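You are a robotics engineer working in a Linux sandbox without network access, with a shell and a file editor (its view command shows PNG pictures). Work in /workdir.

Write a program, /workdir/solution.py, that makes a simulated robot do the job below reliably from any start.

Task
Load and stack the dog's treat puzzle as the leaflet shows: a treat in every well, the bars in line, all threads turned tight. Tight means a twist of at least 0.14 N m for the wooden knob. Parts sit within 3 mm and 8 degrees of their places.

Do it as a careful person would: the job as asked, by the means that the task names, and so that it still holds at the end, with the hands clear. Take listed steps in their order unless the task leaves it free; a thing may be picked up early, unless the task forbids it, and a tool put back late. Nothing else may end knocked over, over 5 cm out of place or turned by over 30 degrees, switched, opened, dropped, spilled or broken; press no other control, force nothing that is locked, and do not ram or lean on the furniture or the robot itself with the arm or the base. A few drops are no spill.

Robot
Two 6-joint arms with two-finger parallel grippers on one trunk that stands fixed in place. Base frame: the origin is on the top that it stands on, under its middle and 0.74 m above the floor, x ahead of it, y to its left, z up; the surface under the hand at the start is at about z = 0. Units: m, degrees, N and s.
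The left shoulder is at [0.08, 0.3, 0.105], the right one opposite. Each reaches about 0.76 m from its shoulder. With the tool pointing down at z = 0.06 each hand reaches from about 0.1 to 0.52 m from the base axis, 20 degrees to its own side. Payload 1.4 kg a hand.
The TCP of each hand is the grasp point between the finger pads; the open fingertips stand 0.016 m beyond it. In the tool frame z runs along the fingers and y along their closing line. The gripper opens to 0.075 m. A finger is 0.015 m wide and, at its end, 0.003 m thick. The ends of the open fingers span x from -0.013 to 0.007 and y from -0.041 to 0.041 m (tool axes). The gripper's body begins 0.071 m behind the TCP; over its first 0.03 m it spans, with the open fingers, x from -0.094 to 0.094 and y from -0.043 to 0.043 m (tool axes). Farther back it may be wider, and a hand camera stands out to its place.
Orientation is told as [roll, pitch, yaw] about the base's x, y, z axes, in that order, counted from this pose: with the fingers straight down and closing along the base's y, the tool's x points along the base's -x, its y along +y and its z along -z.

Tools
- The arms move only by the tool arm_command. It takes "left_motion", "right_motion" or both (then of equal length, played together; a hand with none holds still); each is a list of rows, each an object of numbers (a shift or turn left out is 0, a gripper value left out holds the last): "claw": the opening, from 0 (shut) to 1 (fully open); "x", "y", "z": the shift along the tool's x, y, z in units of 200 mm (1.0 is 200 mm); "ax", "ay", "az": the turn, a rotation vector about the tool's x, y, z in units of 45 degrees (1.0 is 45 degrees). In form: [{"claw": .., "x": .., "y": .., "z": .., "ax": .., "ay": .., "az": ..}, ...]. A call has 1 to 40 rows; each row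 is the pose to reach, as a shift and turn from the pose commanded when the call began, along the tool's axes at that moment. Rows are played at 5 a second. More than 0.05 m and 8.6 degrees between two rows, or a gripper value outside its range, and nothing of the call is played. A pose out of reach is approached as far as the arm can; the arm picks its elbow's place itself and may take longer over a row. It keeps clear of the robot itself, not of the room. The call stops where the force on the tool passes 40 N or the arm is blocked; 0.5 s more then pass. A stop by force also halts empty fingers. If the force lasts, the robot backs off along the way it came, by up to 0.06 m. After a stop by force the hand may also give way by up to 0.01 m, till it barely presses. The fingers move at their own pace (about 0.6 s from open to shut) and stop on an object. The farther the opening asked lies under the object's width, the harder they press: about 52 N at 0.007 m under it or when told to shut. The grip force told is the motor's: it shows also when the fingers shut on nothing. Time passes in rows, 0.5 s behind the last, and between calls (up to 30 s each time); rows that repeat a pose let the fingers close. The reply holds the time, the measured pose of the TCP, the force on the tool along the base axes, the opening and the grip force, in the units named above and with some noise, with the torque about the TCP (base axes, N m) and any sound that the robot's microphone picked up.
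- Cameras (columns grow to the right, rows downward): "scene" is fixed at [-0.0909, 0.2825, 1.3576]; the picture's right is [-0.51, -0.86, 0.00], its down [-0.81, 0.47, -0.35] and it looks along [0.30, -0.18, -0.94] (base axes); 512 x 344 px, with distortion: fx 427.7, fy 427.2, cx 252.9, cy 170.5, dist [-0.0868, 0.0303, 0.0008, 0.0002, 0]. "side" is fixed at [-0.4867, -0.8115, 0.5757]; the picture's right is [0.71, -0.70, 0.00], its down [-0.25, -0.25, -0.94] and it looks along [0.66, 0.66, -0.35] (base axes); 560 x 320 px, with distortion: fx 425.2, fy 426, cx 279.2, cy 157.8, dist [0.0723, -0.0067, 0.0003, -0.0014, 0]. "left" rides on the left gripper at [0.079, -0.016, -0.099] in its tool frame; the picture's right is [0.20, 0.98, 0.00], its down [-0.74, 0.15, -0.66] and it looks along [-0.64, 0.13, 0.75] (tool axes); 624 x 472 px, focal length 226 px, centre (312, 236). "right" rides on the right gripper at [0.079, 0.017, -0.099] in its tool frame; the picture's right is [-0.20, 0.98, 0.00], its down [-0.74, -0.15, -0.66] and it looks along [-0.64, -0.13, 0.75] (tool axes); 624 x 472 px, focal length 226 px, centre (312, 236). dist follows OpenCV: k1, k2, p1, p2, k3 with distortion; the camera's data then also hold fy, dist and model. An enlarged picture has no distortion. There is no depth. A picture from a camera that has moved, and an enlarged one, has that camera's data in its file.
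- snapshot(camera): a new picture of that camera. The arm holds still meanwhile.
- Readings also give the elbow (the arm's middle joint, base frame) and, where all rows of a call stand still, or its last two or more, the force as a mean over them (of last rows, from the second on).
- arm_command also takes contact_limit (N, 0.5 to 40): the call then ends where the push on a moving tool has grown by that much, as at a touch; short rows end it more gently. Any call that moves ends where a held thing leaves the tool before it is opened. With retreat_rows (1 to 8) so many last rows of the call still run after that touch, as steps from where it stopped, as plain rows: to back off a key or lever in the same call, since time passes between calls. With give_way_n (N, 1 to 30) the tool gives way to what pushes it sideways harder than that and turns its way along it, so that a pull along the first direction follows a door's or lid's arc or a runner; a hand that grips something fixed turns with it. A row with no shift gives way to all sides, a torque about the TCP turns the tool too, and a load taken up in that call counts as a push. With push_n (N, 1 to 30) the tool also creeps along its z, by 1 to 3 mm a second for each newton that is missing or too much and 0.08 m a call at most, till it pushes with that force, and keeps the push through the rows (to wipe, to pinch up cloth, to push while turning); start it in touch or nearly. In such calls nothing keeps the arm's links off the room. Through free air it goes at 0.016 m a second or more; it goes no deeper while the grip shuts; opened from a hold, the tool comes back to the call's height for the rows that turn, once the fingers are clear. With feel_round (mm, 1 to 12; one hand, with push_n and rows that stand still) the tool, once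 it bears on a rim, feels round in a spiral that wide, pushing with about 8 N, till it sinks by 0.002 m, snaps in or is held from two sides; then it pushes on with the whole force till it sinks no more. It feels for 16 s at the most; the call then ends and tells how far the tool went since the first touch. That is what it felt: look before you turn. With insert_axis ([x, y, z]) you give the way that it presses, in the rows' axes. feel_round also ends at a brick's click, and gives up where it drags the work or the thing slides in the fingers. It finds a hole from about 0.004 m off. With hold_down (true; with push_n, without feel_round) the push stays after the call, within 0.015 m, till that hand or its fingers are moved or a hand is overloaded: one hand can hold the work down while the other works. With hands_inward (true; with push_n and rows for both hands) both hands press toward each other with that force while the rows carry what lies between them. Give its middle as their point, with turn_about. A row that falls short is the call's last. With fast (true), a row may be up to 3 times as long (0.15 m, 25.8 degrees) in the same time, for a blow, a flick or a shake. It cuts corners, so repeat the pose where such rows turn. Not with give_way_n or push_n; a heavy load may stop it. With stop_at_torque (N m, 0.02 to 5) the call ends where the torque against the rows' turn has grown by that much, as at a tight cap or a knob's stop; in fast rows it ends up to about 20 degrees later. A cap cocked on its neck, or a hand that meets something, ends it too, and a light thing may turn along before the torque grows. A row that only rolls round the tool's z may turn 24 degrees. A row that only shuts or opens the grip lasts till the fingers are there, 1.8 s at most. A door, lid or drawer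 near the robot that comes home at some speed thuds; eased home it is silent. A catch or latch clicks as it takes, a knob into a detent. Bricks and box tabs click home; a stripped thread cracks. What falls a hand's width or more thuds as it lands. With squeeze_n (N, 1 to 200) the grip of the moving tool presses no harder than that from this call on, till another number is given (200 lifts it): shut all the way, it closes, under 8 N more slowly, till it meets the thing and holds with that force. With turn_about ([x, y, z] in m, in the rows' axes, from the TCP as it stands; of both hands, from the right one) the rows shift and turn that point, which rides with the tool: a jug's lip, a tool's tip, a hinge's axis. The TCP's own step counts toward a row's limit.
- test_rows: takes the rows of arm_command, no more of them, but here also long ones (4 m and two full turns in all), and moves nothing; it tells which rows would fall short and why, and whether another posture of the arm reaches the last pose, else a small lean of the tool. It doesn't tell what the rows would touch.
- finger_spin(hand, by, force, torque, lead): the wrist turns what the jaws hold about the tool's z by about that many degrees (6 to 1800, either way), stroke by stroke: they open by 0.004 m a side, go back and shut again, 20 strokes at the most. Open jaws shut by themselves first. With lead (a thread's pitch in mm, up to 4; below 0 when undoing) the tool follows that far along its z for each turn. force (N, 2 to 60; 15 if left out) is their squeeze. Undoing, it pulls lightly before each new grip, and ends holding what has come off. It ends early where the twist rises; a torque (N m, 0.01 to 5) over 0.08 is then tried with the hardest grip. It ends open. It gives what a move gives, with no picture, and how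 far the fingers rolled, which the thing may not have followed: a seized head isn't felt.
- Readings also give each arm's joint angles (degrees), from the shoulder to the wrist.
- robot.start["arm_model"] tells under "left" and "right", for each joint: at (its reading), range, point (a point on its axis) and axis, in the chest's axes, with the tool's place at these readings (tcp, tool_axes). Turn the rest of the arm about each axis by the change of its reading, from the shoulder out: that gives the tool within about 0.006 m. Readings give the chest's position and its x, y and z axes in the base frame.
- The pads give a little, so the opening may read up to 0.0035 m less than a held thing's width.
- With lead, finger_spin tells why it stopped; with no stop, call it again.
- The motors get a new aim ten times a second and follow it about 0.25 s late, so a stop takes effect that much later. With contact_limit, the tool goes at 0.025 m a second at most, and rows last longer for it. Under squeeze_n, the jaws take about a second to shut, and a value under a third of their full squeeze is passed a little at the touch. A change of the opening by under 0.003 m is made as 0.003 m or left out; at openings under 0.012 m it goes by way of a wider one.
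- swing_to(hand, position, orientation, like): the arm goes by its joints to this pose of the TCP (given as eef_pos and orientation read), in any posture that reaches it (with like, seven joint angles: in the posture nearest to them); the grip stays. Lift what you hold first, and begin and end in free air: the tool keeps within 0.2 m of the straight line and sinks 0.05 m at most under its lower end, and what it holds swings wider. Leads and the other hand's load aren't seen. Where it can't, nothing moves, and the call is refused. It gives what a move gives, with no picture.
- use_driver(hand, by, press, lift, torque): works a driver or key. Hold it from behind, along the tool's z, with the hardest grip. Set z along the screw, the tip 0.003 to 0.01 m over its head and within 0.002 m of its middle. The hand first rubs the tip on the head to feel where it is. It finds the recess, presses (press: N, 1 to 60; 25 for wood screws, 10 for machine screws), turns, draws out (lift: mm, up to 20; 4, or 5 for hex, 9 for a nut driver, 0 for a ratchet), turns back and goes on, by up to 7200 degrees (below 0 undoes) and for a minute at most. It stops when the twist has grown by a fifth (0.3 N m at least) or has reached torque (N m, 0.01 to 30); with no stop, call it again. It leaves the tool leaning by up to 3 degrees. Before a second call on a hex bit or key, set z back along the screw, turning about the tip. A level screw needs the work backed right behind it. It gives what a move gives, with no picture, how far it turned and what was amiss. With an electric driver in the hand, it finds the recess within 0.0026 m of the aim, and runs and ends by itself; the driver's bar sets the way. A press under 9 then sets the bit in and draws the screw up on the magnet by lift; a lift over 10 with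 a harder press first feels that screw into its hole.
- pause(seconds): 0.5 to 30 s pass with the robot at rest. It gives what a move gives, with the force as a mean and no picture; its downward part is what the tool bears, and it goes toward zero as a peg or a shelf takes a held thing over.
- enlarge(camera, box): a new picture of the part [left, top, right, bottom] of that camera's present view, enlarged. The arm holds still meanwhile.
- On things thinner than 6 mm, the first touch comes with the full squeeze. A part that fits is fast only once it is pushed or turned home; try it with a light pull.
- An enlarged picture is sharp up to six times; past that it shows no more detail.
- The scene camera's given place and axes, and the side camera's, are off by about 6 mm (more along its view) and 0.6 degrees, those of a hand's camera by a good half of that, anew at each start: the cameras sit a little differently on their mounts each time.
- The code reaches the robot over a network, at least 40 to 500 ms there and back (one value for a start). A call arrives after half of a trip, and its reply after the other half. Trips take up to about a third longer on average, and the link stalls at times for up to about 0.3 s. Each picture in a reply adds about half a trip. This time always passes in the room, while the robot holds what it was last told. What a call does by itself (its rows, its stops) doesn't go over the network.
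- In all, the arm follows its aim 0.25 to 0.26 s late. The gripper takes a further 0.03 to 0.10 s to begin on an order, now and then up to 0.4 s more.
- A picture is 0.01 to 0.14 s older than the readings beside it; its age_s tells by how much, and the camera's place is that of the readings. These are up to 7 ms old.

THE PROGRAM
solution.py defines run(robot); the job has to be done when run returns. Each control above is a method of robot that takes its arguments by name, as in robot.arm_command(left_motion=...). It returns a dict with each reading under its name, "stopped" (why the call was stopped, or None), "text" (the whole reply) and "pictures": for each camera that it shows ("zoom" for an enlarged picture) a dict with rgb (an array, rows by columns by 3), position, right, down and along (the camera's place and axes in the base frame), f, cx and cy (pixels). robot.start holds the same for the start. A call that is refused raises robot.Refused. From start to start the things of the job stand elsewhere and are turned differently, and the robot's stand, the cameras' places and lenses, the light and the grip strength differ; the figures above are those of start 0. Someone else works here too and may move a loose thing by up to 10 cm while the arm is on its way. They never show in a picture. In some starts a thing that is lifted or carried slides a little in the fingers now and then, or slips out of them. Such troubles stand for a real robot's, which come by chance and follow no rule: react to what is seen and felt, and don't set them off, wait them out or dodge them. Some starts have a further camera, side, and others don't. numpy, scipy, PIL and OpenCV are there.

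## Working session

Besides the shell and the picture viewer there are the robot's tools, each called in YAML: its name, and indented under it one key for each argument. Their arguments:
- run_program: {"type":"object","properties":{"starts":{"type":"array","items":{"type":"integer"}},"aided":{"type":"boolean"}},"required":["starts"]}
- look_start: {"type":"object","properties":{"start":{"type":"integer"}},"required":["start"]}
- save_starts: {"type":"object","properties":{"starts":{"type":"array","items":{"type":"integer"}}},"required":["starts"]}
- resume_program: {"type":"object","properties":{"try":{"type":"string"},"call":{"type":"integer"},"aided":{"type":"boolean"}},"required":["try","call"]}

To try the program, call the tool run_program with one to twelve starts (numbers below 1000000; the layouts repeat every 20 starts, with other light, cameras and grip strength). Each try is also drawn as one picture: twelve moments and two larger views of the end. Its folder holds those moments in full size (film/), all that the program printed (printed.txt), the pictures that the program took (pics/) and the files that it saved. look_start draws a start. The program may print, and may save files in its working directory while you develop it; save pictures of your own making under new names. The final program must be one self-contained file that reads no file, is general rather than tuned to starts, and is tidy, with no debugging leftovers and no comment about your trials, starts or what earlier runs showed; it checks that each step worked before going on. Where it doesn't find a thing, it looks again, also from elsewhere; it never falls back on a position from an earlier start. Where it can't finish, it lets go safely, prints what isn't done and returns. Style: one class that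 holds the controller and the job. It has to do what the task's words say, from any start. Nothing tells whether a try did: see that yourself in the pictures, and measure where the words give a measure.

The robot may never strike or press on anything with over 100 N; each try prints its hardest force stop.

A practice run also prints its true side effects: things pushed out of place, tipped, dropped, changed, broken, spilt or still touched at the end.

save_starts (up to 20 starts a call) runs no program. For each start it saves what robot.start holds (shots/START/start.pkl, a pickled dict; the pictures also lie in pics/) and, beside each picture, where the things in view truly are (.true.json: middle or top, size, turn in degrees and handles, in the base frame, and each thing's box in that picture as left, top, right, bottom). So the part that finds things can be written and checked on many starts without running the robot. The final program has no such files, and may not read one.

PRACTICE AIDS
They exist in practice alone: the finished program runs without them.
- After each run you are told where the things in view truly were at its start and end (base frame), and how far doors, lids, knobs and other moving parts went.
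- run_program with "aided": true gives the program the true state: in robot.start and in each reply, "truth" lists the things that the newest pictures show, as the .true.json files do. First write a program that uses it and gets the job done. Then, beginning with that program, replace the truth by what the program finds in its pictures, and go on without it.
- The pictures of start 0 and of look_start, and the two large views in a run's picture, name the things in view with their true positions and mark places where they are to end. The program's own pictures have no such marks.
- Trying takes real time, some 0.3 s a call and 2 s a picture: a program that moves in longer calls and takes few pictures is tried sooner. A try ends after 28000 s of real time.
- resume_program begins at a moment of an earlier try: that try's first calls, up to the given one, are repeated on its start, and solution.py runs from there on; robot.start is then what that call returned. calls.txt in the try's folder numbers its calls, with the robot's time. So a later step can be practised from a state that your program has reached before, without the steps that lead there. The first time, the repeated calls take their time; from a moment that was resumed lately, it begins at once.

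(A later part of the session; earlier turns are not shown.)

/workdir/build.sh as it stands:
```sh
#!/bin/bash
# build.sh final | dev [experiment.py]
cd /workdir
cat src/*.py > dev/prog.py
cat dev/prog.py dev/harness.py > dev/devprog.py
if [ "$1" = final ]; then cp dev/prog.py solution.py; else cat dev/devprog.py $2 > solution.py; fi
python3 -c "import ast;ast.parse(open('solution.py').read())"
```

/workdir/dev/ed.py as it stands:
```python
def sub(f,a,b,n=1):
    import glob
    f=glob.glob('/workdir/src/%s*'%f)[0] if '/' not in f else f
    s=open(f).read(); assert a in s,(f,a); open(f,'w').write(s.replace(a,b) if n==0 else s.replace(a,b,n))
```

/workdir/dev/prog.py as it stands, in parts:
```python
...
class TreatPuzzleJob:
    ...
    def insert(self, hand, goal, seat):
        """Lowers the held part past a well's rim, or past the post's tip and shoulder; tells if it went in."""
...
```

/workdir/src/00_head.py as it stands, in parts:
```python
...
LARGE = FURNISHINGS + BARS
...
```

```bash
cd /workdir && cat src/60_actions.py src/70_job.py src/99_run.py
```

```text
    # ---- Handling things ----

    def use(self, hand):
        """Gets the other arm out of the way."""
        self.park(HANDS[hand == "left"])

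    def hover(self, hand, point, distances):
        self.use(hand)
        self.travel(hand, self.vantage(hand, point, distances), FULL_OPENING)

    def view_from_above(self, hand, names, margin):
        self.hover(hand, self.pose(names[0])[:3, 3], FAR_VIEW if names[0] in LARGE else NEAR_VIEW)
        return self.view_of(hand, names, margin)

    def look_from_above(self, hand, names, margin=0.012):
        """Takes the hand's camera over the first of the things; returns those that it recognises."""
        view = self.view_from_above(hand, names, margin)
        return [name for name in names if self.measure(view, name)]

    def lose(self, name):
        self.missing.add(name)
        raise RuntimeError(f"the {name} isn't where it should be")

    def move(self, hand, pose, speed=0.06):
        if not self.straight(hand, pose, speed):
            raise RuntimeError(f"the {hand} arm was stopped ({self.reply['stopped']})")

    def gripping(self, hand):
        """Whether the fingers are closed on the thing that they should hold."""
        return self.opening(hand) > GRIPS[SORTS[self.held_by(hand)][0]][0].width * 0.55

    def check_grip(self, hand):
        if not self.gripping(hand):
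            raise RuntimeError(f"the {self.held_by(hand)} isn't in the fingers")

    def approach(self, name, hold):
        """Brings the open hand over a thing and measures it there; tells whether the hold still suits."""
        hand, height = hold.hand, HOVER[SORTS[name][0]]
        self.use(hand)
        expected = self.pose(name) @ hold.grasp
        space = self.space(expected, hold.opening, height, name)
        self.travel(hand, self.joints_for(hand, up(height) @ expected), hold.opening)
        self.doubt(name, [2, 2, 0], [0, 0, 3])
        beside = apply(up(0.03) @ self.pose(name), footprint(self.form(name)))
        trays = [tray for tray in self.present() if "tray" in tray and self.distance_to([tray], beside).min() < 0.027]
        if name not in self.look(hand, [name], 0.02, also=trays) and not self.look_from_above(hand, [name], 0.02):
            self.lose(name)
        target = self.pose(name) @ hold.grasp
        offset = inverse(self.pose(hand)) @ up(height) @ target
        return (np.linalg.norm(offset[:3, 3]) < 0.01 and abs(heading(offset)) < 0.2
                and self.space(target, hold.opening, height, name) > space - 0.2)

    def take(self, name, hold):
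        """Lowers the open hand around a thing and grips it."""
        hand, kind = hold.hand, SORTS[name][0]
        target = self.pose(name) @ hold.grasp
        above = up(HOVER[kind] - 0.01) @ target
        if np.linalg.norm((self.pose(hand) - above)[:3, 3]) > 0.025 or self.opening(hand) > hold.opening + 0.004:
            self.travel(hand, self.joints_for(hand, up(0.01) @ above), hold.opening)
        self.move(hand, above)
        self.settle(hand, above, 0.0015)
        self.move(hand, target, 0.035)
        self.settle(hand, target, 0.0012)
        if np.linalg.norm((self.pose(hand) - target)[:3, 3]) > 0.004:
            raise RuntimeError(f"the fingers don't get down around the {name}")
        closing, offset = self.pose(hand)[:3, 1], (self.pose(hand) - self.pose(name))[:3, 3]
        facing = heading(hold.grasp @ DOWN) if self.kinds[name] == "knob" else 0
        self.arms[hand].source = source = self.pose(name) @ turn("z", facing)
        self.believe(name, frame(closing * (offset @ closing)) @ source, [1, 0.4, 0.7], [2, 2, 1.5], hand)
        self.set_grip(hand, 0, squeeze_n=SQUEEZE[kind])
        self.check_grip(hand)

    def pick(self, name, seat):
        """Takes a part up for its seat; returns the hold and the one to change to, if any."""
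        for _ in range(3):
            rating, hold, second = self.choose_hold(name, seat)
            if rating < -1.5:
                raise RuntimeError(f"no hold suits the {name}")
            self.attempts[hold.key] += 0.5
            if self.approach(name, hold):
                break
        self.attempts[hold.key] += 0.5
        self.take(name, hold)
        self.move(hold.hand, up(0.025) @ self.pose(hold.hand))
        self.check_grip(hold.hand)
        return hold, second

    def carrying(self, hand, goal):
        """The tool's pose that puts the held thing at a goal."""
        return goal @ inverse(self.pose(self.held_by(hand))) @ self.pose(hand)

    def easiest_side(self, hand, goal, drop):
        """The symmetry by which the held thing is best turned at a goal."""
        name = self.held_by(hand)
        sides = self.form(name).symmetries
        tools = self.carrying(hand, goal @ sides)
        eases = np.minimum(self.reach(hand, tools, drop), self.space(tools, self.opening(hand), drop, name) + 0.3)
        return sides[np.argmax(eases - 0.02 * np.abs(self.joints_for(hand, tools)[:, 5]))]

    def sink(self, hand, goal, tries=1):
        """Lowers the held thing to a goal, aiming a little differently each time it catches; tells if it got there."""
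        height = 0
        for count in range(tries):
            aim = self.carrying(hand, goal @ turn("z", 2.4 * count) @ frame([0.0005 * np.sqrt(count), 0, 0])
                                @ turn("z", -2.4 * count))
            if count:
                self.move(hand, up(height + 0.004) @ aim)
                self.settle(hand, up(height + 0.004) @ aim, 0.0008)
            self.straight(hand, up(-0.0025) @ aim, 0.02, touching=True)
            self.check_grip(hand)
            height = self.misfit(self.held_by(hand), goal)[1]
            if height < 0.003:
                return True
        return False

    def release(self, hand, goal, support, rise):
        """Lets go of a thing that has come down at a goal, and draws the hand up."""
        name = self.held_by(hand)
        offset = inverse(goal) @ self.pose(name)
        self.set_grip(hand, max(self.opening(hand) + (0.006 if "treat" in name else 0.016), 0.023))
        resting = goal @ frame(offset[:3, 3] * [1, 1, 0], [0, 0, heading(offset)])
        self.believe(name, resting, [1, 1, 0.3], [0.3, 0.3, 3], support)
        self.arms[hand].load[:] = 0
        self.move(hand, up(rise) @ self.pose(hand))

    def put_down(self, hand, goal):
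        """Sets the held thing down in the open."""
        if self.misfit(self.held_by(hand), goal)[0] > 0.008:
            self.travel(hand, self.joints_for(hand, self.carrying(hand, up(0.025) @ goal)))
            self.settle(hand, self.carrying(hand, up(0.023) @ goal), 0.0015)
        self.sink(hand, goal)
        self.release(hand, goal, None, 0.03)

    def sight_in(self, hand):
        """Measures how the part sits in the fingers and where the puzzle stands under it."""
        name = self.held_by(hand)
        self.check_grip(hand)
        self.doubt(name, [1, 0.1, 1], [0.5, 2, 0.5])
        if not self.look(hand, [name]):
            self.doubt(name, [5, 0.3, 3], [1, 10, 1])
            if not self.look(hand, [name], 0.02):
                raise RuntimeError(f"the {name} has shifted in the fingers")
        self.doubt("base", [0.5, 0.5, 0], [0, 0, 0.3])
        stack = [other for other in self.seated.values() if other in LARGE]
        if not self.look(hand, ["base"] + stack[-1:]):
            raise RuntimeError("the puzzle isn't where it was")

    def touch_down(self, hand, goal, drop):
        """Stands the held knob on the cover beside the post, which tells exactly how deep it sits in the fingers."""
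        spots = frame(np.outer([0.035, -0.035], self.pose("base")[:3, 0])) @ goal
        spot = max(spots, key=lambda spot: self.reach(hand, self.carrying(hand, spot), drop))
        self.move(hand, self.carrying(hand, up(drop) @ spot))
        self.sink(hand, up(-0.004) @ spot)
        states = self.nudged(self.state)
        heights = (inverse(self.pose("base", states)) @ self.pose("knob", states))[:, 2, 3]
        self.observe((heights[None, :-1] - heights[-1]) / NUDGE, [KNOB_SEAT.height - heights[-1]], 0.0002)
        self.move(hand, self.carrying(hand, up(drop) @ spot))

    def insert(self, hand, goal, seat):
        """Lowers the held part past a well's rim, or past the post's tip and shoulder; tells if it went in."""
        if seat.along:
            if not self.sink(hand, up(0.0065) @ goal):
                return False
            for _ in range(3):
                self.settle(hand, self.carrying(hand, up(0.003) @ goal), 0.0008)
                self.sink(hand, goal)
                if self.misfit(self.held_by(hand), goal)[0] < 0.0011:
                    break
            return True
        if seat.part == "knob":
            return self.sink(hand, up(THREAD_LENGTH) @ goal, 6)
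        past_tip, past_shoulder = up(POST_TOP - seat.height - np.array([0.005, 0.018])) @ goal
        return self.sink(hand, past_tip, 2) and self.sink(hand, past_shoulder, 4) and self.sink(hand, goal)

    def place(self, hand, seat):
        """Carries the held part over its seat, measures both there, and lowers it."""
        name, drop = self.held_by(hand), self.drop_of(seat)
        side = self.easiest_side(hand, self.seat_pose(seat), drop)

        def goal(height):
            return up(height) @ self.seat_pose(seat) @ side

        for _ in range(3):
            self.travel(hand, self.beside(hand, self.carrying(hand, goal(drop + 0.004))))
            self.sight_in(hand)
            if name == "knob":
                self.touch_down(hand, goal(0), drop)
            self.move(hand, self.carrying(hand, goal(drop)))
            self.settle(hand, self.carrying(hand, goal(drop - 0.001)))
            if self.insert(hand, goal(0), seat):
                self.attempts.clear()
                self.release(hand, goal(THREAD_LENGTH if name == "knob" else 0), seat.support, drop)
                return
            self.move(hand, self.carrying(hand, goal(drop + 0.004)), 0.03)
        raise RuntimeError(f"the {name} doesn't go down into its place")

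    def set_aside(self, name, holds):
        """Sets a thing down from the first of the holds, where they all suit."""
        spot = self.free_spot(name, holds)
        self.put_down(holds[0].hand, spot @ self.easiest_side(holds[0].hand, spot, 0.03))

    def set_upright(self, name, seat):
        """Takes a toppled part up and sets it down tipped so far that it falls onto its underside."""
        hold = self.pick(name, seat)[0]
        middle = self.pose(name) @ up(self.form(name).rim) @ turn("x", np.sign(hold.grasp[1, 2]) * RIGHTING_TURN)
        self.kinds[name] = SORTS[name][0]
        self.believe(name, middle @ up(-self.form(name).rim - 0.003), [1, 1, 1], [1, 1, 1], hold.hand)
        self.set_aside(name, [hold._replace(grasp=inverse(self.pose(name)) @ self.pose(hold.hand))])
        self.doubt(name, [4, 4, 0], [0, 0, 10])

    def bring(self, name, seat):
        """Takes a part to its seat, setting it down on the way if the hold has to change; returns the last hand."""
        if not self.upright(name):
            self.set_upright(name, seat)
        hold, second = self.pick(name, seat)
        for _ in range(2):
            if second:
                self.set_aside(name, [hold, second])
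                hold, second = self.pick(name, seat)
        self.place(hold.hand, seat)
        return hold.hand

    def straighten(self, name, seat):
        """Turns a bar on the post into line; returns the hand."""
        hold = max(self.holds(name, self.pose(name), HOVER["bar"]), key=lambda hold: hold.ease)._replace(opening=0.072)
        self.approach(name, hold)
        self.take(name, hold)
        goals = self.seat_pose(seat) @ self.form(name).symmetries
        goal = goals[np.abs(heading(inverse(goals) @ self.pose(name))).argmin()]
        self.sink(hold.hand, goal)
        self.release(hold.hand, goal, seat.support, 0.03)
        return hold.hand

    def inspect(self, hand, name, seat):
        """Looks at a part in its seat; returns the share of the allowed misfit that it takes up."""
        names = [name, seat.support]
        if name not in self.look_from_above(hand, names):
            self.doubt(name, [2.5, 2.5, 2], [10, 10, 15])
            if name not in self.look(hand, names):
                self.lose(name)
        if not self.in_seat(name, seat):
            raise RuntimeError(f"the {name} isn't in its place")
        sideways, _, turned = self.misfit(name, self.seat_pose(seat))
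        return 0 if name == "knob" else max(sideways / ALLOWED_SHIFT, turned / ALLOWED_TURN)

    def knob_hold(self):
        """The hand and the most nearly upright tool pose with which the wrist can spin the knob."""
        centre, options = self.seat_pose(KNOB_SEAT)[:3, 3] + [0, 0, 0.026], []
        for hand in HANDS:
            offset = centre - self.arms[hand].foot
            tilts = np.arange(-20, 21.0)
            poses = frame(centre, [0, 0, np.arctan2(offset[1], offset[0])]) @ turn("y", -np.radians(tilts)) @ DOWN
            joints = self.joints_for(hand, poses[:, None] @ turn("z", np.linspace(-1, 1, 9) * HALF_STROKE))
            ratings = np.minimum(self.joint_room(hand, joints).min(axis=1) - 1.5, 0) * 5 - np.abs(tilts)
            options.append((ratings.max() - self.stretch(hand, poses[0]), hand, poses[ratings.argmax()]))
        return max(options, key=lambda option: option[0])[1:]

    def roll(self, hand, pose, first, last, **options):
        """Rolls the tool about its own axis; a rising angle turns the knob clockwise."""
        waypoints = self.joints_for(hand, pose @ turn("z", np.linspace(first, last, 20)))
        return self.follow(hand, self.eased(hand, waypoints, 0.1), **options)

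    def twist(self, hand):
        """The torque against the tool's roll."""
        return -np.dot(self.reply[hand + "_torque"], self.forward(hand, self.arms[hand].joints)[:3, 2])

    def tighten(self, hand, pose):
        """Turns the knob in small steps with a firm grip; returns the twist that it took, less the wrist's friction."""
        self.roll(hand, pose, -0.6, -0.5)
        idle, twist = max(self.twist(hand), 0), 0
        self.set_grip(hand, 0, squeeze_n=SQUEEZE["knob"])
        for angle in -0.5 + np.radians(np.arange(3, 55, 3)):
            self.follow(hand, self.joints_for(hand, pose @ turn("z", [angle] * 3)), touching=True)
            twist = max(twist, self.twist(hand) - idle)
            if twist > FINAL_TWIST:
                break
        self.set_grip(hand, 0.05)
        return twist

    def screw_down(self):
        """Spins the knob down stroke by stroke and turns it tight; returns the hand and the twist reached."""
        hand, pose = self.knob_hold()

        def roll_to(angle):
            if not self.roll(hand, pose, heading(inverse(pose) @ self.pose(hand)), angle):
                raise RuntimeError(f"the {hand} hand was stopped at the knob")

        self.doubt("base", [1, 1, 0], [0, 0, 1])
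        if "knob" not in self.look_from_above(hand, ["knob", "base"]):
            raise RuntimeError("the puzzle isn't where it was")
        hand, pose = self.knob_hold()
        arm = self.arms[hand]
        above = np.clip(self.joints_for(hand, up(0.04) @ pose), arm.limits[0] + 0.03, arm.limits[1] - 0.03)
        self.use(hand)
        self.travel(hand, above, 0.055)
        self.follow(hand, self.eased(hand, np.array([above, self.joints_for(hand, pose)]), 0.04))
        self.settle(hand, pose)
        twist = 0
        for _ in range(20):
            roll_to(-HALF_STROKE)
            self.set_grip(hand, 0, squeeze_n=12)
            if self.opening(hand) < 0.028:
                break
            free = self.roll(hand, up(-0.003) @ pose, -HALF_STROKE, HALF_STROKE, touching=True, stop_at_torque=0.15)
            self.set_grip(hand, 0.05)
            if not free:
                roll_to(-0.6)
                twist = self.tighten(hand, pose)
                if twist > LEAST_TWIST:
                    break
        self.set_grip(hand, 0.055)
        roll_to(0)
        self.follow(hand, self.eased(hand, np.array([arm.joints, above]), 0.04))
        return hand, twist

    def finish(self):
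        """Screws the knob on, and checks that it went down and that the cover stayed in line."""
        hand, twist = self.screw_down()
        self.believe("knob", up(THREAD_LENGTH / 2) @ self.seat_pose(KNOB_SEAT), [0.3, 0.3, 4], [0.5, 0.5, 1], "base")
        self.doubt("red bar", [0.5, 0.5, 0], [0, 0, 5])
        if "knob" not in self.look_from_above(hand, ["knob", "base", "red bar"]):
            del self.seated[KNOB_SEAT]
            self.lose("knob")
        if twist < LEAST_TWIST or self.misfit("knob", self.seat_pose(KNOB_SEAT))[1] > THREAD_LENGTH / 2:
            raise RuntimeError("the knob doesn't screw down")
        if self.misfit("red bar", self.seat_pose(COVER_SEAT))[2] > 0.8 * ALLOWED_TURN:
            del self.seated[COVER_SEAT]
            raise RuntimeError("the red bar has turned out of line")
        self.tight = True

    # ---- The job ----

    def calibrate(self):
        """Finds where each hand and its camera truly are, from the fingers and from things seen in the survey."""
        if "base" in self.missing:
            raise RuntimeError("the base can't be found")
        for hand in HANDS:
            names = [name for name in self.present() if name in (*BARS, "treat tray")
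                     and self.nearer_hand(self.pose(name)) == hand]
            found = self.look_from_above(hand, ["base"], 0.05)
            self.measure(self.view(hand, apply(self.pose(hand), self.visible_edges(None, hand)[:, 0]), 0.01), hand)
            if not found or names and not self.look_from_above(hand, names, 0.03):
                self.forget_all()
                raise RuntimeError(f"the {hand} hand's camera doesn't see what the scene camera saw")
        self.calibrated = True

    def true_up(self, hand, name, seat):
        """Checks a part in its seat, and sets it again while it is off."""
        for tolerated in (0.66, 0.8):
            if self.inspect(hand, name, seat) < tolerated:
                return
            hand = self.straighten(name, seat) if name in BARS else self.bring(name, seat)
        if self.inspect(hand, name, seat) > 0.9:
            raise RuntimeError(f"the {name} doesn't sit right")

    def fill(self, seat):
        """Gets a fitting part into a seat; one that already lies at the seat comes first."""
        names = [name for name in self.present(self.seated.values()) if name.startswith(seat.part)]
        if not names or "base" in self.missing:
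            raise RuntimeError(f"the {'base' if names else seat.part} can't be found")
        names = [name for name in names if self.misfit(name, self.seat_pose(seat))[0] < 0.04] or names
        name = max(names, key=lambda name: self.choose_hold(name, seat)[0])
        if self.in_seat(name, seat):
            self.believe(name, self.pose(name), [1, 1, 0.3], [0.3, 0.3, 3], seat.support)
            hand = self.nearer_hand(self.pose(name))
        else:
            hand = self.bring(name, seat)
        self.true_up(hand, name, seat)
        self.seated[seat] = name
        for lower, bar in self.seated.items():
            if bar == seat.support and self.misfit(bar, self.seat_pose(lower))[2] > 0.66 * ALLOWED_TURN:
                self.true_up(hand, bar, lower)

    def let_go(self):
        """Puts back what a hand still holds, and notes what has slipped out."""
        for hand, arm in self.arms.items():
            name = self.held_by(hand)
            if name and self.gripping(hand):
                self.put_down(hand, arm.source)
            elif name:
                self.believe(name, self.pose(name), [1, 1, 1], [1, 1, 1])
                self.missing.add(name)
                self.set_grip(hand, self.opening(hand) + 0.01)
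            if self.clearance(self.pose(hand), self.hand_points(self.opening(hand))) < 0.012:
                self.straight(hand, up(0.03) @ self.pose(hand))

    def work(self):
        self.let_go()
        self.survey()
        if not self.calibrated:
            self.calibrate()
        for seat in SEATS:
            if seat not in self.seated:
                self.fill(seat)
        self.finish()

    def run(self):
        """Works until the job is done or one step has failed too often; either way the hands end empty and clear."""
        troubles, setbacks = (RuntimeError, ValueError, self.robot.Refused), Counter()
        while not self.tight and setbacks[len(self.seated)] < MOST_SETBACKS:
            try:
                self.work()
            except troubles as trouble:
                print(f"Setback: {trouble}")
                setbacks[len(self.seated)] += 1
        with suppress(*troubles):
            self.let_go()
        for hand in HANDS:
            with suppress(*troubles):
                self.park(hand)
        undone = [f"placing a {seat.part}" for seat in SEATS if seat not in self.seated] + ["tightening the knob"]
        print("The puzzle is loaded, in line and tight." if self.tight else f"Not done: {', '.join(undone)}.")


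def run(robot):
    TreatPuzzleJob(robot).run()
```

```bash
cd /workdir && cat dev/ed.py && python3 - <<'E'
import sys; sys.path.insert(0,'dev')
from ed import sub
sub('40', "if sighting.score >= 0.4]", "if sighting.score >= 0.45]")
sub('40', "(0.85 if name in LARGE else 0.65)", "(0.85 if name in LARGE else 0.75)")
E
awk 'length>120' src/*.py; ./build.sh dev; cat dev/harness.py | head -120
```

```text
def sub(f,a,b,n=1):
    import glob
    f=glob.glob('/workdir/src/%s*'%f)[0] if '/' not in f else f
    s=open(f).read(); assert a in s,(f,a); open(f,'w').write(s.replace(a,b) if n==0 else s.replace(a,b,n))

# ======== development harness ========
import pickle, time, os, traceback, copy
np.set_printoptions(suppress=True, linewidth=220, precision=1)
class Tap:
    def __init__(s, robot):
        s.r = robot; s.start = robot.start; s.Refused = robot.Refused; s.n = 0; s.truth = robot.start.get('truth')
        s.f = open('replies.pkl', 'wb'); s.dump('start', {}, robot.start)
    def dump(s, name, kw, r):
        r = dict(r); r['pictures'] = {c: dict(p, rgb=cv2.imencode('.png', p['rgb'])[1]) for c, p in r.get('pictures', {}).items()}
        pickle.dump((name, kw, r), s.f); s.f.flush()
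    def __getattr__(s, name):
        def call(**kw):
            s.n += 1
            r = getattr(s.r, name)(**kw); s.dump(name, kw, r)
            if r.get('pictures') and r.get('truth'): s.truth = r['truth']
            extra = {k: v for k, v in r.items() if not k.startswith(('left_', 'right_', 'chest', 'time_s', 'text', 'pictures', 'truth', 'taken', 'stops so far')) and 'joints allow' not in k and v and name != 'enlarge'}
            if extra: LOG('   !!', s.n, name, extra)
            return r
        return call
_log = []; _ims = {}
def LOG(*a):
    if not _log: _log.append(open('log.txt', 'w', buffering=1))
    _log[0].write(' '.join(map(str, a)) + '\n')
def PS(T): return '%s %s' % (T[:3, 3] * 1e3, np.degrees([lean(T), heading(T)]))
class Dev(TreatPuzzleJob):
    save_fits = True
    def follow(s, hand, path, opening=None, touching=False, **o):
        ok = super().follow(hand, path, opening, touching, **o)
        G, T = s.tool_at(hand, path[-1]), s.pose(hand)
        LOG('  mv', s.robot.n, hand[0], len(path), 'T' if touching else '', G[:3, 3] * 1e3, 'err', (T - G)[:3, 3] * 1e3, np.degrees(rotvec_of(T @ inverse(G))), 'F', s.reply[hand + '_force'], 'op', s.opening(hand))
        return ok
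    def set_grip(s, hand, opening, **o):
        super().set_grip(hand, opening, **o); LOG('  grip', s.robot.n, hand[0], round(opening, 4), '->', s.opening(hand), s.reply[hand + '_grip_force'])
    def view(s, camera, points, margin):
        v = super().view(camera, points, margin); v.n = s.robot.n; return v
    def truth_of(s, n):
        P = s.pose(n); c = [t for t in s.robot.truth or [] if all(w in t['name'].split() for w in n.split() if not w.isdigit())]
        if not c or s.things[n].parent in HANDS and 0: return ''
        t = min(c, key=lambda t: np.linalg.norm(t['centre'] - P[:3, 3])); mid = apply(P, np.array([0, 0, t['size'][2] / 2]))[0]
        return 'vs truth %s yaw %.1f tilt %s' % ((mid - t['centre']) * 1e3, wrap(np.degrees(heading(P)) - t['yaw'], 180), t['tilt'])
    def fit(s, view, n):
        if s.save_fits: s.checkpoint('f%03d' % s.robot.n, (view, n))
        share, state, cov = super().fit(view, n)
        old = s.state; C = view.camera
        if _ims.get('v') is not view: _ims['v'] = view; _ims['im'] = (255 * (np.clip(view.rgb[..., ::-1], 0, 255) / 255) ** .8).astype(np.uint8).copy()
        im = _ims['im']
        A = inverse(s.camera_pose(C)) @ s.pose(n); s.state = state; B = inverse(s.camera_pose(C)) @ s.pose(n)
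        E = s.visible_edges(view, n)
        LOG('  see', s.robot.n, C[0], n, len(E), 'q=%.2f' % share, PS(s.pose(n)), 'moved', s.camera_pose(C)[:3, :3] @ (B - A)[:3, 3] * 1e3, '' if n in HANDS else s.truth_of(n))
        for u in s.pixels(view, apply(B, E[:, 0])): cv2.circle(im, tuple(int(v) for v in u * 16), 10, (255, 255, 0) if share > .5 else (255, 0, 255), -1, cv2.LINE_AA, 4)
        s.state = old
        cv2.putText(im, str(s.robot.n), (5, 25), 0, .9, (255, 255, 255), 2)
        os.makedirs('fits', exist_ok=True); cv2.imwrite('fits/%03d.jpg' % s.robot.n, im)
        return share, state, cov
    def find_leaflet(s, v):
        super().find_leaflet(v); LOG('  leaflet foot %.3f' % s.leaflet_foot, [(t['centre'], t['yaw']) for t in s.robot.truth or [] if t['name'] == 'leaflet'])
    def fill(s, seat):
        s.checkpoint('s%d' % SEATS.index(seat)); super().fill(seat)
    def choose_hold(s, name, *a):
        t = time.time(); r = super().choose_hold(name, *a); LOG('  plan', name, '%.2f' % r[0], *['%s ease %.2f turn %d/%g tilt %d op %.3f' % (h.hand, h.ease, h.key[2].turn, h.key[2].shift, h.key[3], h.opening) for h in r[1:] if h], '%.1fs' % (time.time() - t)); return r
    def enter(s, name, g):
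        r = super().enter(name, g); LOG('  enter', name, g.kind, g.view.camera, '%.2f' % g.score, r and PS(s.pose(name)) + s.truth_of(name)); return r
    def true_up(s, hand, name, seat):
        super().true_up(hand, name, seat); LOG('= seated', name, np.array(s.misfit(name, s.seat_pose(seat))) * [1e3, 1e3, 1], '@', s.robot.n)
    def observe(s, slopes, misses, noise):
        if len(slopes) == 1: b = s.pose('knob'); super().observe(slopes, misses, noise); LOG('= touch %.1f' % (misses[0] * 1e3), (s.pose('knob') - b)[:3, 3] * 1e3)
        else: super().observe(slopes, misses, noise)
    def sink(s, hand, goal, tries=1):
        n = s.robot.n; r = super().sink(hand, goal, tries)
        if s.robot.n - n > 1 or not r or tries > 5: LOG('= sink', s.held_by(hand), r, s.robot.n - n, 'calls', np.array(s.misfit(s.held_by(hand), goal))[:2] * 1e3, '@', s.robot.n)
        return r
    def tighten(s, *a):
        r = super().tighten(*a); LOG('= twist %.2f' % r, 'tilt %.0f' % (180 - np.degrees(lean(a[1]))), a[0]); return r
    def finish(s):
        s.checkpoint('screw'); super().finish(); LOG('= knob', np.array(s.misfit('knob', s.seat_pose(SEATS[-1])))[:2] * 1e3)
    def work(s):
        s.checkpoint('w')
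        try: super().work()
        except Exception as e: LOG('= TROUBLE', e, '@', s.robot.n, [f.name for f in traceback.extract_tb(e.__traceback__) if f.name != 'f'][3:]); raise
    def checkpoint(s, tag, extra=None):
        os.makedirs('ck', exist_ok=True); f = 'ck/%s.pkl' % tag
        while os.path.exists(f): f = f[:-4] + 'b.pkl'
        if extra: v = copy.copy(extra[0]); v.logs = None; v.rgb = cv2.imencode('.png', np.clip(np.rint(v.rgb), 0, 255).astype(np.uint8))[1]; extra = (v, extra[1])
        else: LOG('== checkpoint', tag, 'call', s.robot.n)
        d = {k: v for k, v in s.__dict__.items() if k != 'robot'}; d['seated'] = {tuple(k): v for k, v in s.seated.items()}; d['attempts'] = Counter(); d['reply'] = {k: v for k, v in s.reply.items() if k != 'pictures'}
        pickle.dump((d, s.robot.n, extra), open(f, 'wb'))
    @classmethod
    def restore(cls, robot, folder, tag):
        s = cls.__new__(cls); d, n, extra = pickle.load(open('%s/ck/%s.pkl' % (folder, tag), 'rb')); s.kinds = {k: v[0] for k, v in SORTS.items()}; s.__dict__.update(d); s.robot = robot; robot.n = n; s.seated = {Seat(*k): v for k, v in s.seated.items()}
        s.origin = getattr(s, 'origin', None) or ('/workdir/runs/010_start8' if '012_' in folder else os.path.abspath(folder))
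        robot.start = pickle.load(open(s.origin + '/replies.pkl', 'rb'))[2]
        for p in robot.start['pictures'].values(): p['rgb'] = cv2.imdecode(p['rgb'], 1)
        if extra: extra[0].rgb = cv2.imdecode(extra[0].rgb, 1).astype(np.float32)
        return (s, *extra) if extra else s
def _traced(name):
    def f(s, *a, **k):
        LOG('>', name, *[x for x in a if isinstance(x, (str, int))], '@', s.robot.n, 't', s.reply['time_s'])
        return getattr(TreatPuzzleJob, name)(s, *a, **k)
    return f
for _n in ('survey', 'pick', 'place', 'take', 'straighten', 'inspect', 'put_down', 'let_go', 'calibrate', 'free_spot', 'approach', 'set_upright'):
    if hasattr(TreatPuzzleJob, _n): setattr(Dev, _n, _traced(_n))
def run(robot):
    j = Dev(Tap(robot))
    try: j.run()
    except Exception: LOG(traceback.format_exc()); print('EXC', traceback.format_exc()[-300:])
    j.checkpoint('end')
    if robot.start.get('truth'): j.robot.snapshot(camera='scene')
```

run_program:
  starts: [103,102,114,107,115,118]
  aided: true

```text
start 103: the program ran to its end; ended at 901 s after 313 calls; force stops 0; side effects: none; picture: runs/030_start103/film.png
truly, at the start (base frame, m): treat puzzle base middle [0.313, 0.054, 0.049], turned 167.0 degrees; beige dog treat middle [0.411, -0.101, 0.011], turned 75.0 degrees; beige dog treat middle [0.344, -0.214, 0.011], turned -138.0 degrees; blue treat bar middle [0.38, 0.38, 0.015], turned -90.0 degrees; brown dog treat middle [0.296, -0.125, 0.011], turned -86.0 degrees; brown dog treat middle [0.289, -0.293, 0.007], turned 172.0 degrees; yellow treat bar middle [0.465, 0.38, 0.015], turned -90.0 degrees; green dog treat middle [0.348, -0.129, 0.011], turned -95.0 degrees; green dog treat middle [0.444, -0.26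, 0.011], turned -176.0 degrees; red cover bar middle [0.295, 0.38, 0.011], turned -90.0 degrees; wooden knob middle [0.452, -0.175, 0.02], turned 90.0 degrees; puzzle parts tray middle [0.38, 0.38, 0.007], turned -90.0 degrees; dog treat tray middle [0.37, -0.175, 0.007], turned -90.0 degrees; leaflet middle [0.636, 0.026, 0.133], turned -91.0 degrees
truly, at the end (base frame, m): treat puzzle base middle [0.313, 0.054, 0.049], turned 167.0 degrees; beige dog treat middle [0.379, 0.04, 0.018], turned -12.0 degrees; beige dog treat middle [0.247, 0.069, 0.018], turned 167.0 degrees; blue treat bar middle [0.313, 0.053, 0.039], turned 167.0 degrees; brown dog treat middle [0.381, 0.038, 0.04], turned 167.0 degrees; yellow treat bar middle [0.313, 0.054, 0.061], turned 167.0 degrees; green dog treat middle [0.379, 0.038, 0.062], turned 167.0 degrees; green dog treat middle [0.247, 0.068, 0.062], turned 167.0 degrees; red cover bar middle [0.312, 0.053, 0.079], turned 167.0 degrees; wooden knob middle [0.313, 0.054, 0.103], turned 128.0 degrees; puzzle parts tray middle [0.38, 0.38, 0.007], turned -90.0 degrees
The puzzle is loaded, in line and tight.

start 102: the program ran to its end; ended at 768 s after 284 calls; force stops 0; side effects: none; picture: runs/030_start102/film.png
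truly, at the start (base frame, m): treat puzzle base middle [0.268, 0.031, 0.049], turned 18.0 degrees; beige dog treat middle [0.409, -0.313, 0.011], turned -71.0 degrees; beige dog treat middle [0.259, -0.286, 0.011], turned -93.0 degrees; blue treat bar middle [0.33, 0.33, 0.015], turned -90.0 degrees; brown dog treat middle [0.262, -0.223, 0.011], turned 125.0 degrees; brown dog treat middle [0.311, -0.288, 0.011], turned -84.0 degrees; yellow treat bar middle [0.415, 0.33, 0.015], turned -90.0 degrees; green dog treat middle [0.242, -0.106, 0.007], turned 149.0 degrees; green dog treat middle [0.363, -0.29, 0.011], turned -75.0 degrees; red cover bar middle [0.245, 0.33, 0.011], turned -90.0 degrees; wooden knob middle [0.413, -0.234, 0.02], turned 92.0 degrees; puzzle parts tray middle [0.33, 0.33, 0.007], turned -90.0 degrees; dog treat tray middle [0.331, -0.237, 0.007], turned -88.0 degrees; leaflet middle [0.58, 0.04, 0.133], turned -90.0 degrees
truly, at the end (base frame, m): treat puzzle base middle [0.268, 0.031, 0.049], turned 18.0 degrees; beige dog treat middle [0.332, 0.051, 0.018], turned 18.0 degrees; beige dog treat middle [0.202, 0.01, 0.018], turned -162.0 degrees; blue treat bar middle [0.267, 0.031, 0.039], turned -163.0 degrees; brown dog treat middle [0.331, 0.051, 0.04], turned -163.0 degrees; brown dog treat middle [0.202, 0.011, 0.04], turned 17.0 degrees; yellow treat bar middle [0.268, 0.031, 0.061], turned -163.0 degrees; green dog treat middle [0.332, 0.052, 0.062], turned 17.0 degrees; red cover bar middle [0.267, 0.031, 0.079], turned -162.0 degrees; wooden knob middle [0.268, 0.031, 0.103], turned 115.0 degrees; puzzle parts tray middle [0.33, 0.33, 0.007], turned -90.0 degrees; dog treat tray middle [0.331, -0.237, 0.007], turned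 -88.0 degrees
Setback: the puzzle isn't where it was
The puzzle is loaded, in line and tight.

start 114: the program ran to its end; ended at 908 s after 385 calls; force stops 0; side effects: none; picture: runs/030_start114/film.png
truly, at the start (base frame, m): treat puzzle base middle [0.326, -0.008, 0.049], turned 68.0 degrees; beige dog treat middle [0.403, -0.251, 0.011], turned 0.0 degrees; beige dog treat middle [0.276, -0.359, 0.011], turned 4.0 degrees; blue treat bar middle [0.38, 0.28, 0.015], turned -90.0 degrees; brown dog treat middle [0.37, -0.202, 0.011], turned 134.0 degrees; brown dog treat middle [0.387, -0.346, 0.011], turned -168.0 degrees; yellow treat bar middle [0.465, 0.28, 0.015], turned -90.0 degrees; green dog treat middle [0.303, -0.278, 0.011], turned 129.0 degrees; green dog treat middle [0.281, -0.205, 0.011], turned 163.0 degrees; red cover bar middle [0.295, 0.28, 0.011], turned -90.0 degrees; wooden knob middle [0.452, -0.275, 0.02], turned 90.0 degrees; puzzle parts tray middle [0.38, 0.28, 0.007], turned -90.0 degrees; dog treat tray middle [0.37, -0.275, 0.007], turned -90.0 degrees; leaflet middle [0.63, -0.01, 0.133], turned -90.0 degrees
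truly, at the end (base frame, m): treat puzzle base middle [0.326, -0.008, 0.049], turned 68.0 degrees; beige dog treat middle [0.351, 0.055, 0.018], turned 69.0 degrees; beige dog treat middle [0.301, -0.071, 0.018], turned 69.0 degrees; blue treat bar middle [0.325, -0.009, 0.039], turned -112.0 degrees; brown dog treat middle [0.3, -0.072, 0.04], turned -113.0 degrees; brown dog treat middle [0.35, 0.055, 0.04], turned -114.0 degrees; yellow treat bar middle [0.326, -0.009, 0.061], turned -112.0 degrees; green dog treat middle [0.301, -0.071, 0.062], turned -112.0 degrees; green dog treat middle [0.35, 0.055, 0.062], turned -111.0 degrees; red cover bar middle [0.325, -0.008, 0.079], turned -112.0 degrees; wooden knob middle [0.326, -0.008, 0.103], turned 139.0 degrees; dog treat tray middle [0.37, -0.275, 0.007], turned -90.0 degrees; puzzle parts tray middle [0.38, 0.28, 0.007], turned -90.0 degrees
Setback: the left arm was stopped on its way (stopped in row 5 (left hand): the held thing left the tool; the commanded pose is now the measured one)
Setback: the right arm was stopped on its way (stopped in row 6 (right hand): the held thing left the tool; the commanded pose is now the measured one)
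The puzzle is loaded, in line and tight.

start 107: the program ran to its end; ended at 820 s after 328 calls; force stops 1, the hardest at 40 N; side effects: none; picture: runs/030_start107/film.png
truly, at the start (base frame, m): treat puzzle base middle [0.317, 0.083, 0.049], turned 58.0 degrees; beige dog treat middle [0.356, -0.179, 0.011], turned 95.0 degrees; beige dog treat middle [0.255, -0.256, 0.011], turned 53.0 degrees; blue treat bar middle [0.33, 0.38, 0.015], turned -90.0 degrees; brown dog treat middle [0.238, -0.159, 0.011], turned -105.0 degrees; brown dog treat middle [0.277, -0.17, 0.011], turned 88.0 degrees; yellow treat bar middle [0.415, 0.38, 0.015], turned -90.0 degrees; green dog treat middle [0.314, -0.12, 0.011], turned 81.0 degrees; green dog treat middle [0.364, -0.266, 0.011], turned -30.0 degrees; red cover bar middle [0.245, 0.38, 0.011], turned -90.0 degrees; wooden knob middle [0.399, -0.191, 0.02], turned 88.0 degrees; puzzle parts tray middle [0.33, 0.38, 0.007], turned -90.0 degrees; dog treat tray middle [0.317, -0.188, 0.007], turned -92.0 degrees; leaflet middle [0.582, 0.068, 0.133], turned -90.0 degrees; lemon bar middle [0.545, -0.375, -0.179], turned -92.0 degrees; cooling tray middle [0.545, -0.33, -0.188], turned -90.0 degrees
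truly, at the end (base frame, m): treat puzzle base middle [0.317, 0.083, 0.049], turned 58.0 degrees; beige dog treat middle [0.282, 0.026, 0.018], turned 59.0 degrees; beige dog treat middle [0.353, 0.141, 0.018], turned 59.0 degrees; blue treat bar middle [0.316, 0.083, 0.039], turned 58.0 degrees; brown dog treat middle [0.282, 0.026, 0.04], turned -121.0 degrees; brown dog treat middle [0.352, 0.143, 0.04], turned -124.0 degrees; yellow treat bar middle [0.317, 0.083, 0.061], turned 59.0 degrees; green dog treat middle [0.281, 0.026, 0.062], turned 60.0 degrees; green dog treat middle [0.351, 0.142, 0.062], turned -123.0 degrees; red cover bar middle [0.317, 0.084, 0.079], turned 59.0 degrees; wooden knob middle [0.317, 0.083, 0.103], turned 109.0 degrees; puzzle parts tray middle [0.33, 0.38, 0.007], turned -90.0 degrees
The puzzle is loaded, in line and tight.

start 115: the program ran to its end; ended at 874 s after 317 calls; force stops 0; side effects: none; picture: runs/030_start115/film.png
truly, at the start (base frame, m): treat puzzle base middle [0.28, 0.112, 0.049], turned 36.0 degrees; beige dog treat middle [0.386, -0.103, 0.011], turned -146.0 degrees; beige dog treat middle [0.234, -0.198, 0.011], turned 104.0 degrees; blue treat bar middle [0.33, 0.38, 0.015], turned -90.0 degrees; brown dog treat middle [0.276, -0.133, 0.011], turned -110.0 degrees; brown dog treat middle [0.346, -0.254, 0.011], turned 83.0 degrees; yellow treat bar middle [0.415, 0.38, 0.015], turned -90.0 degrees; green dog treat middle [0.336, -0.144, 0.011], turned -63.0 degrees; green dog treat middle [0.279, -0.293, 0.007], turned -148.0 degrees; red cover bar middle [0.245, 0.38, 0.011], turned -90.0 degrees; wooden knob middle [0.402, -0.175, 0.02], turned 90.0 degrees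; puzzle parts tray middle [0.33, 0.38, 0.007], turned -90.0 degrees; dog treat tray middle [0.32, -0.175, 0.007], turned -90.0 degrees; leaflet middle [0.584, 0.091, 0.133], turned -90.0 degrees
truly, at the end (base frame, m): treat puzzle base middle [0.28, 0.112, 0.049], turned 36.0 degrees; beige dog treat middle [0.225, 0.072, 0.018], turned -144.0 degrees; beige dog treat middle [0.334, 0.151, 0.018], turned -145.0 degrees; blue treat bar middle [0.28, 0.112, 0.039], turned -144.0 degrees; brown dog treat middle [0.334, 0.151, 0.04], turned 35.0 degrees; brown dog treat middle [0.224, 0.072, 0.04], turned 36.0 degrees; yellow treat bar middle [0.28, 0.112, 0.061], turned -145.0 degrees; green dog treat middle [0.335, 0.152, 0.062], turned 35.0 degrees; green dog treat middle [0.225, 0.073, 0.062], turned -145.0 degrees; red cover bar middle [0.279, 0.112, 0.079], turned -144.0 degrees; wooden knob middle [0.28, 0.112, 0.103], turned 137.0 degrees; puzzle parts tray middle [0.33, 0.38, 0.007], turned -90.0 degrees; dog treat tray middle [0.32, -0.175, 0.007], turned -90.0 degrees
The puzzle is loaded, in line and tight.

start 118: the program ran to its end; ended at 980 s after 416 calls; force stops 0; side effects: none; picture: runs/030_start118/film.png
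truly, at the start (base frame, m): treat puzzle base middle [0.314, 0.055, 0.049], turned 174.0 degrees; beige dog treat middle [0.398, -0.13, 0.011], turned -75.0 degrees; beige dog treat middle [0.298, -0.233, 0.011], turned -93.0 degrees; blue treat bar middle [0.38, 0.33, 0.015], turned -90.0 degrees; brown dog treat middle [0.337, -0.19, 0.011], turned -176.0 degrees; brown dog treat middle [0.388, -0.188, 0.011], turned -4.0 degrees; yellow treat bar middle [0.465, 0.33, 0.015], turned -90.0 degrees; green dog treat middle [0.346, -0.14, 0.011], turned -93.0 degrees; green dog treat middle [0.434, -0.248, 0.011], turned 166.0 degrees; red cover bar middle [0.295, 0.33, 0.011], turned -90.0 degrees; wooden knob middle [0.452, -0.182, 0.02], turned 92.0 degrees; puzzle parts tray middle [0.38, 0.33, 0.007], turned -90.0 degrees; dog treat tray middle [0.37, -0.185, 0.007], turned -88.0 degrees; leaflet middle [0.629, 0.062, 0.133], turned -90.0 degrees
truly, at the end (base frame, m): treat puzzle base middle [0.314, 0.055, 0.049], turned 174.0 degrees; beige dog treat middle [0.381, 0.049, 0.018], turned 174.0 degrees; beige dog treat middle [0.245, 0.062, 0.018], turned 174.0 degrees; blue treat bar middle [0.313, 0.055, 0.039], turned 175.0 degrees; brown dog treat middle [0.246, 0.061, 0.04], turned 174.0 degrees; brown dog treat middle [0.38, 0.048, 0.04], turned -6.0 degrees; yellow treat bar middle [0.313, 0.056, 0.061], turned 174.0 degrees; green dog treat middle [0.245, 0.063, 0.062], turned 174.0 degrees; green dog treat middle [0.38, 0.05, 0.062], turned 174.0 degrees; red cover bar middle [0.313, 0.055, 0.079], turned 174.0 degrees; wooden knob middle [0.314, 0.055, 0.103], turned 126.0 degrees; puzzle parts tray middle [0.38, 0.33, 0.007], turned -90.0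 degrees
Setback: the brown treat 2 isn't where it should be
The puzzle is loaded, in line and tight.
```

```bash
cd /workdir; for s in 103 102 114 107 115 118; do echo "--- $s"; grep -E "TROUBLE|!!|= twist" runs/030_start$s/log.txt | cut -c1-260; done
```

```text
--- 103
   !! 295 arm_command {'stopped': 'stopped in row 29 (left hand): the torque grew by the amount asked; the commanded pose is now the measured one', 'stopped in row 29 (left hand)': 'the torque grew by the amount asked; the commanded pose is now the measured on
= twist 0.32 tilt 0 left
--- 102
= TROUBLE the puzzle isn't where it was @ 191 ['fill', 'bring', 'place', 'sight_in']
   !! 267 arm_command {'stopped': 'stopped in row 29 (left hand): the torque grew by the amount asked; the commanded pose is now the measured one', 'stopped in row 29 (left hand)': 'the torque grew by the amount asked; the commanded pose is now the measured on
= twist 0.52 tilt 0 left
--- 114
   !! 100 arm_command {'stopped': 'stopped in row 5 (left hand): the held thing left the tool; the commanded pose is now the measured one', 'stopped in row 5 (left hand)': 'the held thing left the tool; the commanded pose is now the measured one'}
= TROUBLE the left arm was stopped on its way (stopped in row 5 (left hand): the held thing left the tool; the commanded pose is now the measured one) @ 100 ['fill', 'bring', 'place', 'travel']
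   !! 236 arm_command {'stopped': 'stopped in row 6 (right hand): the held thing left the tool; the commanded pose is now the measured one', 'stopped in row 6 (right hand)': 'the held thing left the tool; the commanded pose is now the measured one'}
= TROUBLE the right arm was stopped on its way (stopped in row 6 (right hand): the held thing left the tool; the commanded pose is now the measured one) @ 236 ['fill', 'bring', 'place', 'travel']
   !! 367 arm_command {'stopped': 'stopped in row 28 (right hand): the torque grew by the amount asked; the commanded pose is now the measured one', 'stopped in row 28 (right hand)': 'the torque grew by the amount asked; the commanded pose is now the measured 
   !! 378 arm_command {'right hand out of reach, approached as far as the arm can': 'row 1 (row 1: joint 4 at its end (1 is at the shoulder); short by 0.0 m and 3.0 degrees)'}
= twist 0.31 tilt 1 right
--- 107
   !! 59 arm_command {'stopped': 'stopped in row 4 (right hand): the force on the tool passed its limit at 40 N (the readings are from after the stop); the commanded pose is now the measured one', 'stopped in row 4 (right hand)': 'the force on the tool passed 
   !! 310 arm_command {'stopped': 'stopped in row 29 (left hand): the torque grew by the amount asked; the commanded pose is now the measured one', 'stopped in row 29 (left hand)': 'the torque grew by the amount asked; the commanded pose is now the measured on
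= twist 0.36 tilt 0 left
--- 115
   !! 301 arm_command {'stopped': 'stopped in row 28 (left hand): the torque grew by the amount asked; the commanded pose is now the measured one', 'stopped in row 28 (left hand)': 'the torque grew by the amount asked; the commanded pose is now the measured on
= twist 0.30 tilt 0 left
--- 118
= TROUBLE the brown treat 2 isn't where it should be @ 132 ['fill', 'bring', 'pick', 'approach', 'lose']
   !! 398 arm_command {'stopped': 'stopped in row 30 (left hand): the torque grew by the amount asked; the commanded pose is now the measured one', 'stopped in row 30 (left hand)': 'the torque grew by the amount asked; the commanded pose is now the measured on
= twist 0.33 tilt 0 left
```

```bash
cd /workdir && ./A 030_107 48 66 | cut -c1-230; echo; ./A 030_102 184 204 | cut -c1-230
```

```text
 mv 48 r 13 [295.8 12.6 63.9] err [0.1 -0.7 0.8] [-0.1 0. 0. ] F [0.6, -0.1, 1.4] op 0.015
 see 49 r beige treat 1 54 q=0.76 [297.2 14. 43.3] [0.6 58.7] moved [0.4 0.5 0.7] vs truth [0.2 -2. 0.8] yaw -0.3 tilt 0
 see 50 r base 150 q=0.75 [317. 81.5 -0.1] [0.1 58.6] moved [0.1 -0.3 -0.2] vs truth [-0. -1.6 0.4] yaw 0.6 tilt 0
 mv 51 r 4 [280.1 21.2 59.1] err [0.7 -1.1 0.3] [-0.1 -0.1 -0.1] F [2.3, 2.6, 0.6] op 0.015
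 mv 52 r 1 [280.1 21.2 59.5] err [0.8 0.4 -0.2] [0.1 -0.2 -0. ] F [1.1, 0.6, 0.3] op 0.015
 mv 53 r 8 T [280.1 21.2 36.1] err [-1. 0.2 -0.7] [0.1 -0.2 0.1] F [0.2, -0.1, 1.0] op 0.0147
 mv 54 r 1 [280.1 21.2 35.5] err [-0.4 0.8 0.1] [0.2 0.2 0.1] F [0.0, 0.8, -0.2] op 0.0147
 mv 55 r 1 [280.1 21.2 35.6] err [-0.2 0.6 0. ] [0.2 0.1 0. ] F [1.2, 0.0, 0.4] op 0.0147
 mv 56 r 4 T [280.1 21.2 29.7] err [0.4 1.3 3.7] [0.4 -0.5 0.1] F [-1.7, -0.3, 2.5] op 0.0147
 mv 57 r 1 [279.8 21.6 36. ] err [-0.6 -1. -1.3] [-0.1 0.1 -0. ] F [-0.3, -1.1, -0.7] op 0.0147
 mv 58 r 1 [280.1 21.2 34.8] err [0.6 0.5 0.3] [0.1 -0.2 -0. ] F [0.9, 0.6, 0.4] op 0.0147
 !! 59 arm_command {'stopped': 'stopped in row 4 (right hand): the force on the tool passed its limit at 40 N (the readings are from af
 mv 59 r 4 T [280.1 21.2 29.7] err [1.1 2.4 5.3] [0.7 -0.6 0.1] F [0.6, 1.1, 0.5] op 0.0133
 mv 60 r 1 [280.1 21.2 34.7] err [1.3 1.8 0.3] [0.4 -0.3 0.1] F [-0.1, 0.4, 1.4] op 0.0133
 mv 61 r 1 [280.1 21.2 34.7] err [1.3 1.6 0. ] [0.4 -0.3 -0.1] F [2.0, -0.3, 1.4] op 0.0133
 mv 62 r 1 [280.1 21.2 34.6] err [1. 1.7 0.4] [0.4 -0.2 0.1] F [0.3, 0.7, 0.8] op 0.0133
 mv 63 r 1 [280.1 21.2 34.7] err [0.1 0.3 -0.1] [0.1 -0. 0. ] F [-0.4, -0.1, 0.4] op 0.0133
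 mv 64 r 4 T [280.1 21.2 29.7] err [0. 0.4 4.5] [0.1 -0.3 0. ] F [-0.7, 0.7, 3.9] op 0.0133
 grip 65 r 0.023 -> 0.0234 0.0
 mv 66 r 5 [278.5 19.1 57. ] err [-1.3 -1.3 -1.1] [-0.3 0.2 0.1] F [0.8, 0.2, -2.7] op 0.0234
> inspect right beige treat 1 @ 66 t 115.1

 see 184 r knob 72 q=0.75 [412.4 -235. 3.9] [0. 25.] moved [0.2 0.3 -0.7] vs truth [-0.6 -1. -0.1] yaw -67.0 tilt 0
 see 184 r treat tray 25 q=1.00 [330.5 -238.6 -0. ] [0. 2.2] moved [0.2 -0. 0. ] vs truth [-0.5 -1.6 -0. ] yaw -89.8 tilt 0
> take knob @ 184 t 394.8
 mv 185 r 3 [409.7 -236.2 57.1] err [-0.6 -0.1 -0.4] [0.1 0.2 0. ] F [-0.4, 0.0, 1.8] op 0.0551
 mv 186 r 7 [409.7 -236.2 27.1] err [-0.1 -0.7 -0.3] [-0.1 0.2 -0. ] F [1.4, -0.2, 1.1] op 0.0551
 grip 187 r 0 -> 0.0349 30.4
 mv 188 r 5 [409. -237.7 51.3] err [-0.4 0.3 -0.8] [0.1 0. 0. ] F [-0.5, 0.0, -1.9] op 0.0349
> place right @ 188 t 403.1
 mv 189 r 14 [293. 2.1 131.7] err [1.4 -0.3 -0. ] [0. -0.2 -0.1] F [-2.7, -3.8, -2.3] op 0.0349
 see 190 r knob 51 q=0.90 [297. 4.5 109.3] [0.3 47.4] moved [0.4 0.3 0.5] vs truth [-0.1 -1.6 0.3] yaw -67.6 tilt 0
 see 191 r base 97 q=0.41 [267.5 30.2 -0. ] [0.1 17.5] moved [0.7 0.2 -0.1] vs truth [-0.5 -0.9 0.5] yaw -0.5 tilt 0
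 see 191 r red bar 87 q=0.67 [266.9 30.7 71.8] [0.4 17.4] moved [0.7 0.2 -0.8] vs truth [-0.1 -0.3 -0.2] yaw -0.6 tilt 0
= TROUBLE the puzzle isn't where it was @ 191 ['fill', 'bring', 'place', 'sight_in']
== checkpoint w call 191
> let_go @ 191 t 406.8
> put_down right @ 191 t 406.8
 mv 192 r 14 [408.9 -236.5 51.3] err [-0.4 0.2 -0.2] [-0.1 0.2 0.1] F [4.9, 0.4, 0.0] op 0.0349
 mv 193 r 9 T [408.9 -236.5 23.8] err [-1.3 -0.2 2.1] [-0.2 0.3 -0.1] F [0.7, 0.3, 2.8] op 0.0349
 grip 194 r 0.0509 -> 0.0509 0.0
 mv 195 r 5 [408. -236.6 55.9] err [0. 0.4 -1.1] [0.1 -0. 0.1] F [-0.5, 0.3, -1.9] op 0.0509
 mv 196 r 5 [408.1 -236.3 84.8] err [-0.5 0.1 -0.2] [-0. 0. -0.] F [-0.7, 0.3, -2.2] op 0.0509
> survey @ 196 t 419.7
 mv 197 r 22 [33.2 -515.8 162.7] err [0.7 0.2 -0.2] [0.1 0.2 -0. ] F [0.9, -3.3, 2.3] op 0.0509
 see 198 s treat tray 146 q=1.00 [330.5 -238.8 -0. ] [0. 2.1] moved [0. -0.1 -0.1] vs truth [-0.5 -1.8 -0. ] yaw -89.9 tilt 0
 see 199 s parts tray 174 q=0.93 [328. 328.1 -0.1] [0. -0.1] moved [-0.5 -0.4 0. ] vs truth [-2. -1.9 -0.1] yaw 89.9 tilt 0
 see 200 s base 193 q=0.74 [267.9 30.1 -0. ] [0.1 17.5] moved [0.5 -0.1 0.3] vs truth [-0.1 -1. 0.5] yaw -0.5 tilt 0
 leaflet foot 0.488 []
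== checkpoint s9 call 201
 plan knob 1.05 right ease 0.96 turn 0/-0.003 tilt 20 op 0.055 0.2s
> pick knob @ 201 t 425.0
 plan knob 1.05 right ease 0.96 turn 0/-0.003 tilt 20 op 0.055 0.2s
> approach knob @ 201 t 425.0
 mv 202 r 22 [405.8 -237.7 66.9] err [-1.1 0.2 -0.3] [0. 0.2 0.1] F [-0.7, -0.7, 1.7] op 0.0549
 see 203 r knob 68 q=0.86 [411.1 -235. 3.7] [0. 24.4] moved [0.5 0.8 -0.6] vs truth [0.1 -2. -0.3] yaw -67.6 tilt 0
 see 203 r treat tray 24 q=1.00 [330.6 -239.2 -0. ] [0. 2.1] moved [0.6 -0. 0.1] vs truth [-0.4 -2.2 -0. ] yaw -89.9 tilt 0
> take knob @ 203 t 432.3
 mv 204 r 3 [405.8 -237.4 56.7] err [-0.2 -0.9 0.3] [-0.1 0.2 -0.1] F [0.8, -0.6, 1.7] op 0.0549
```

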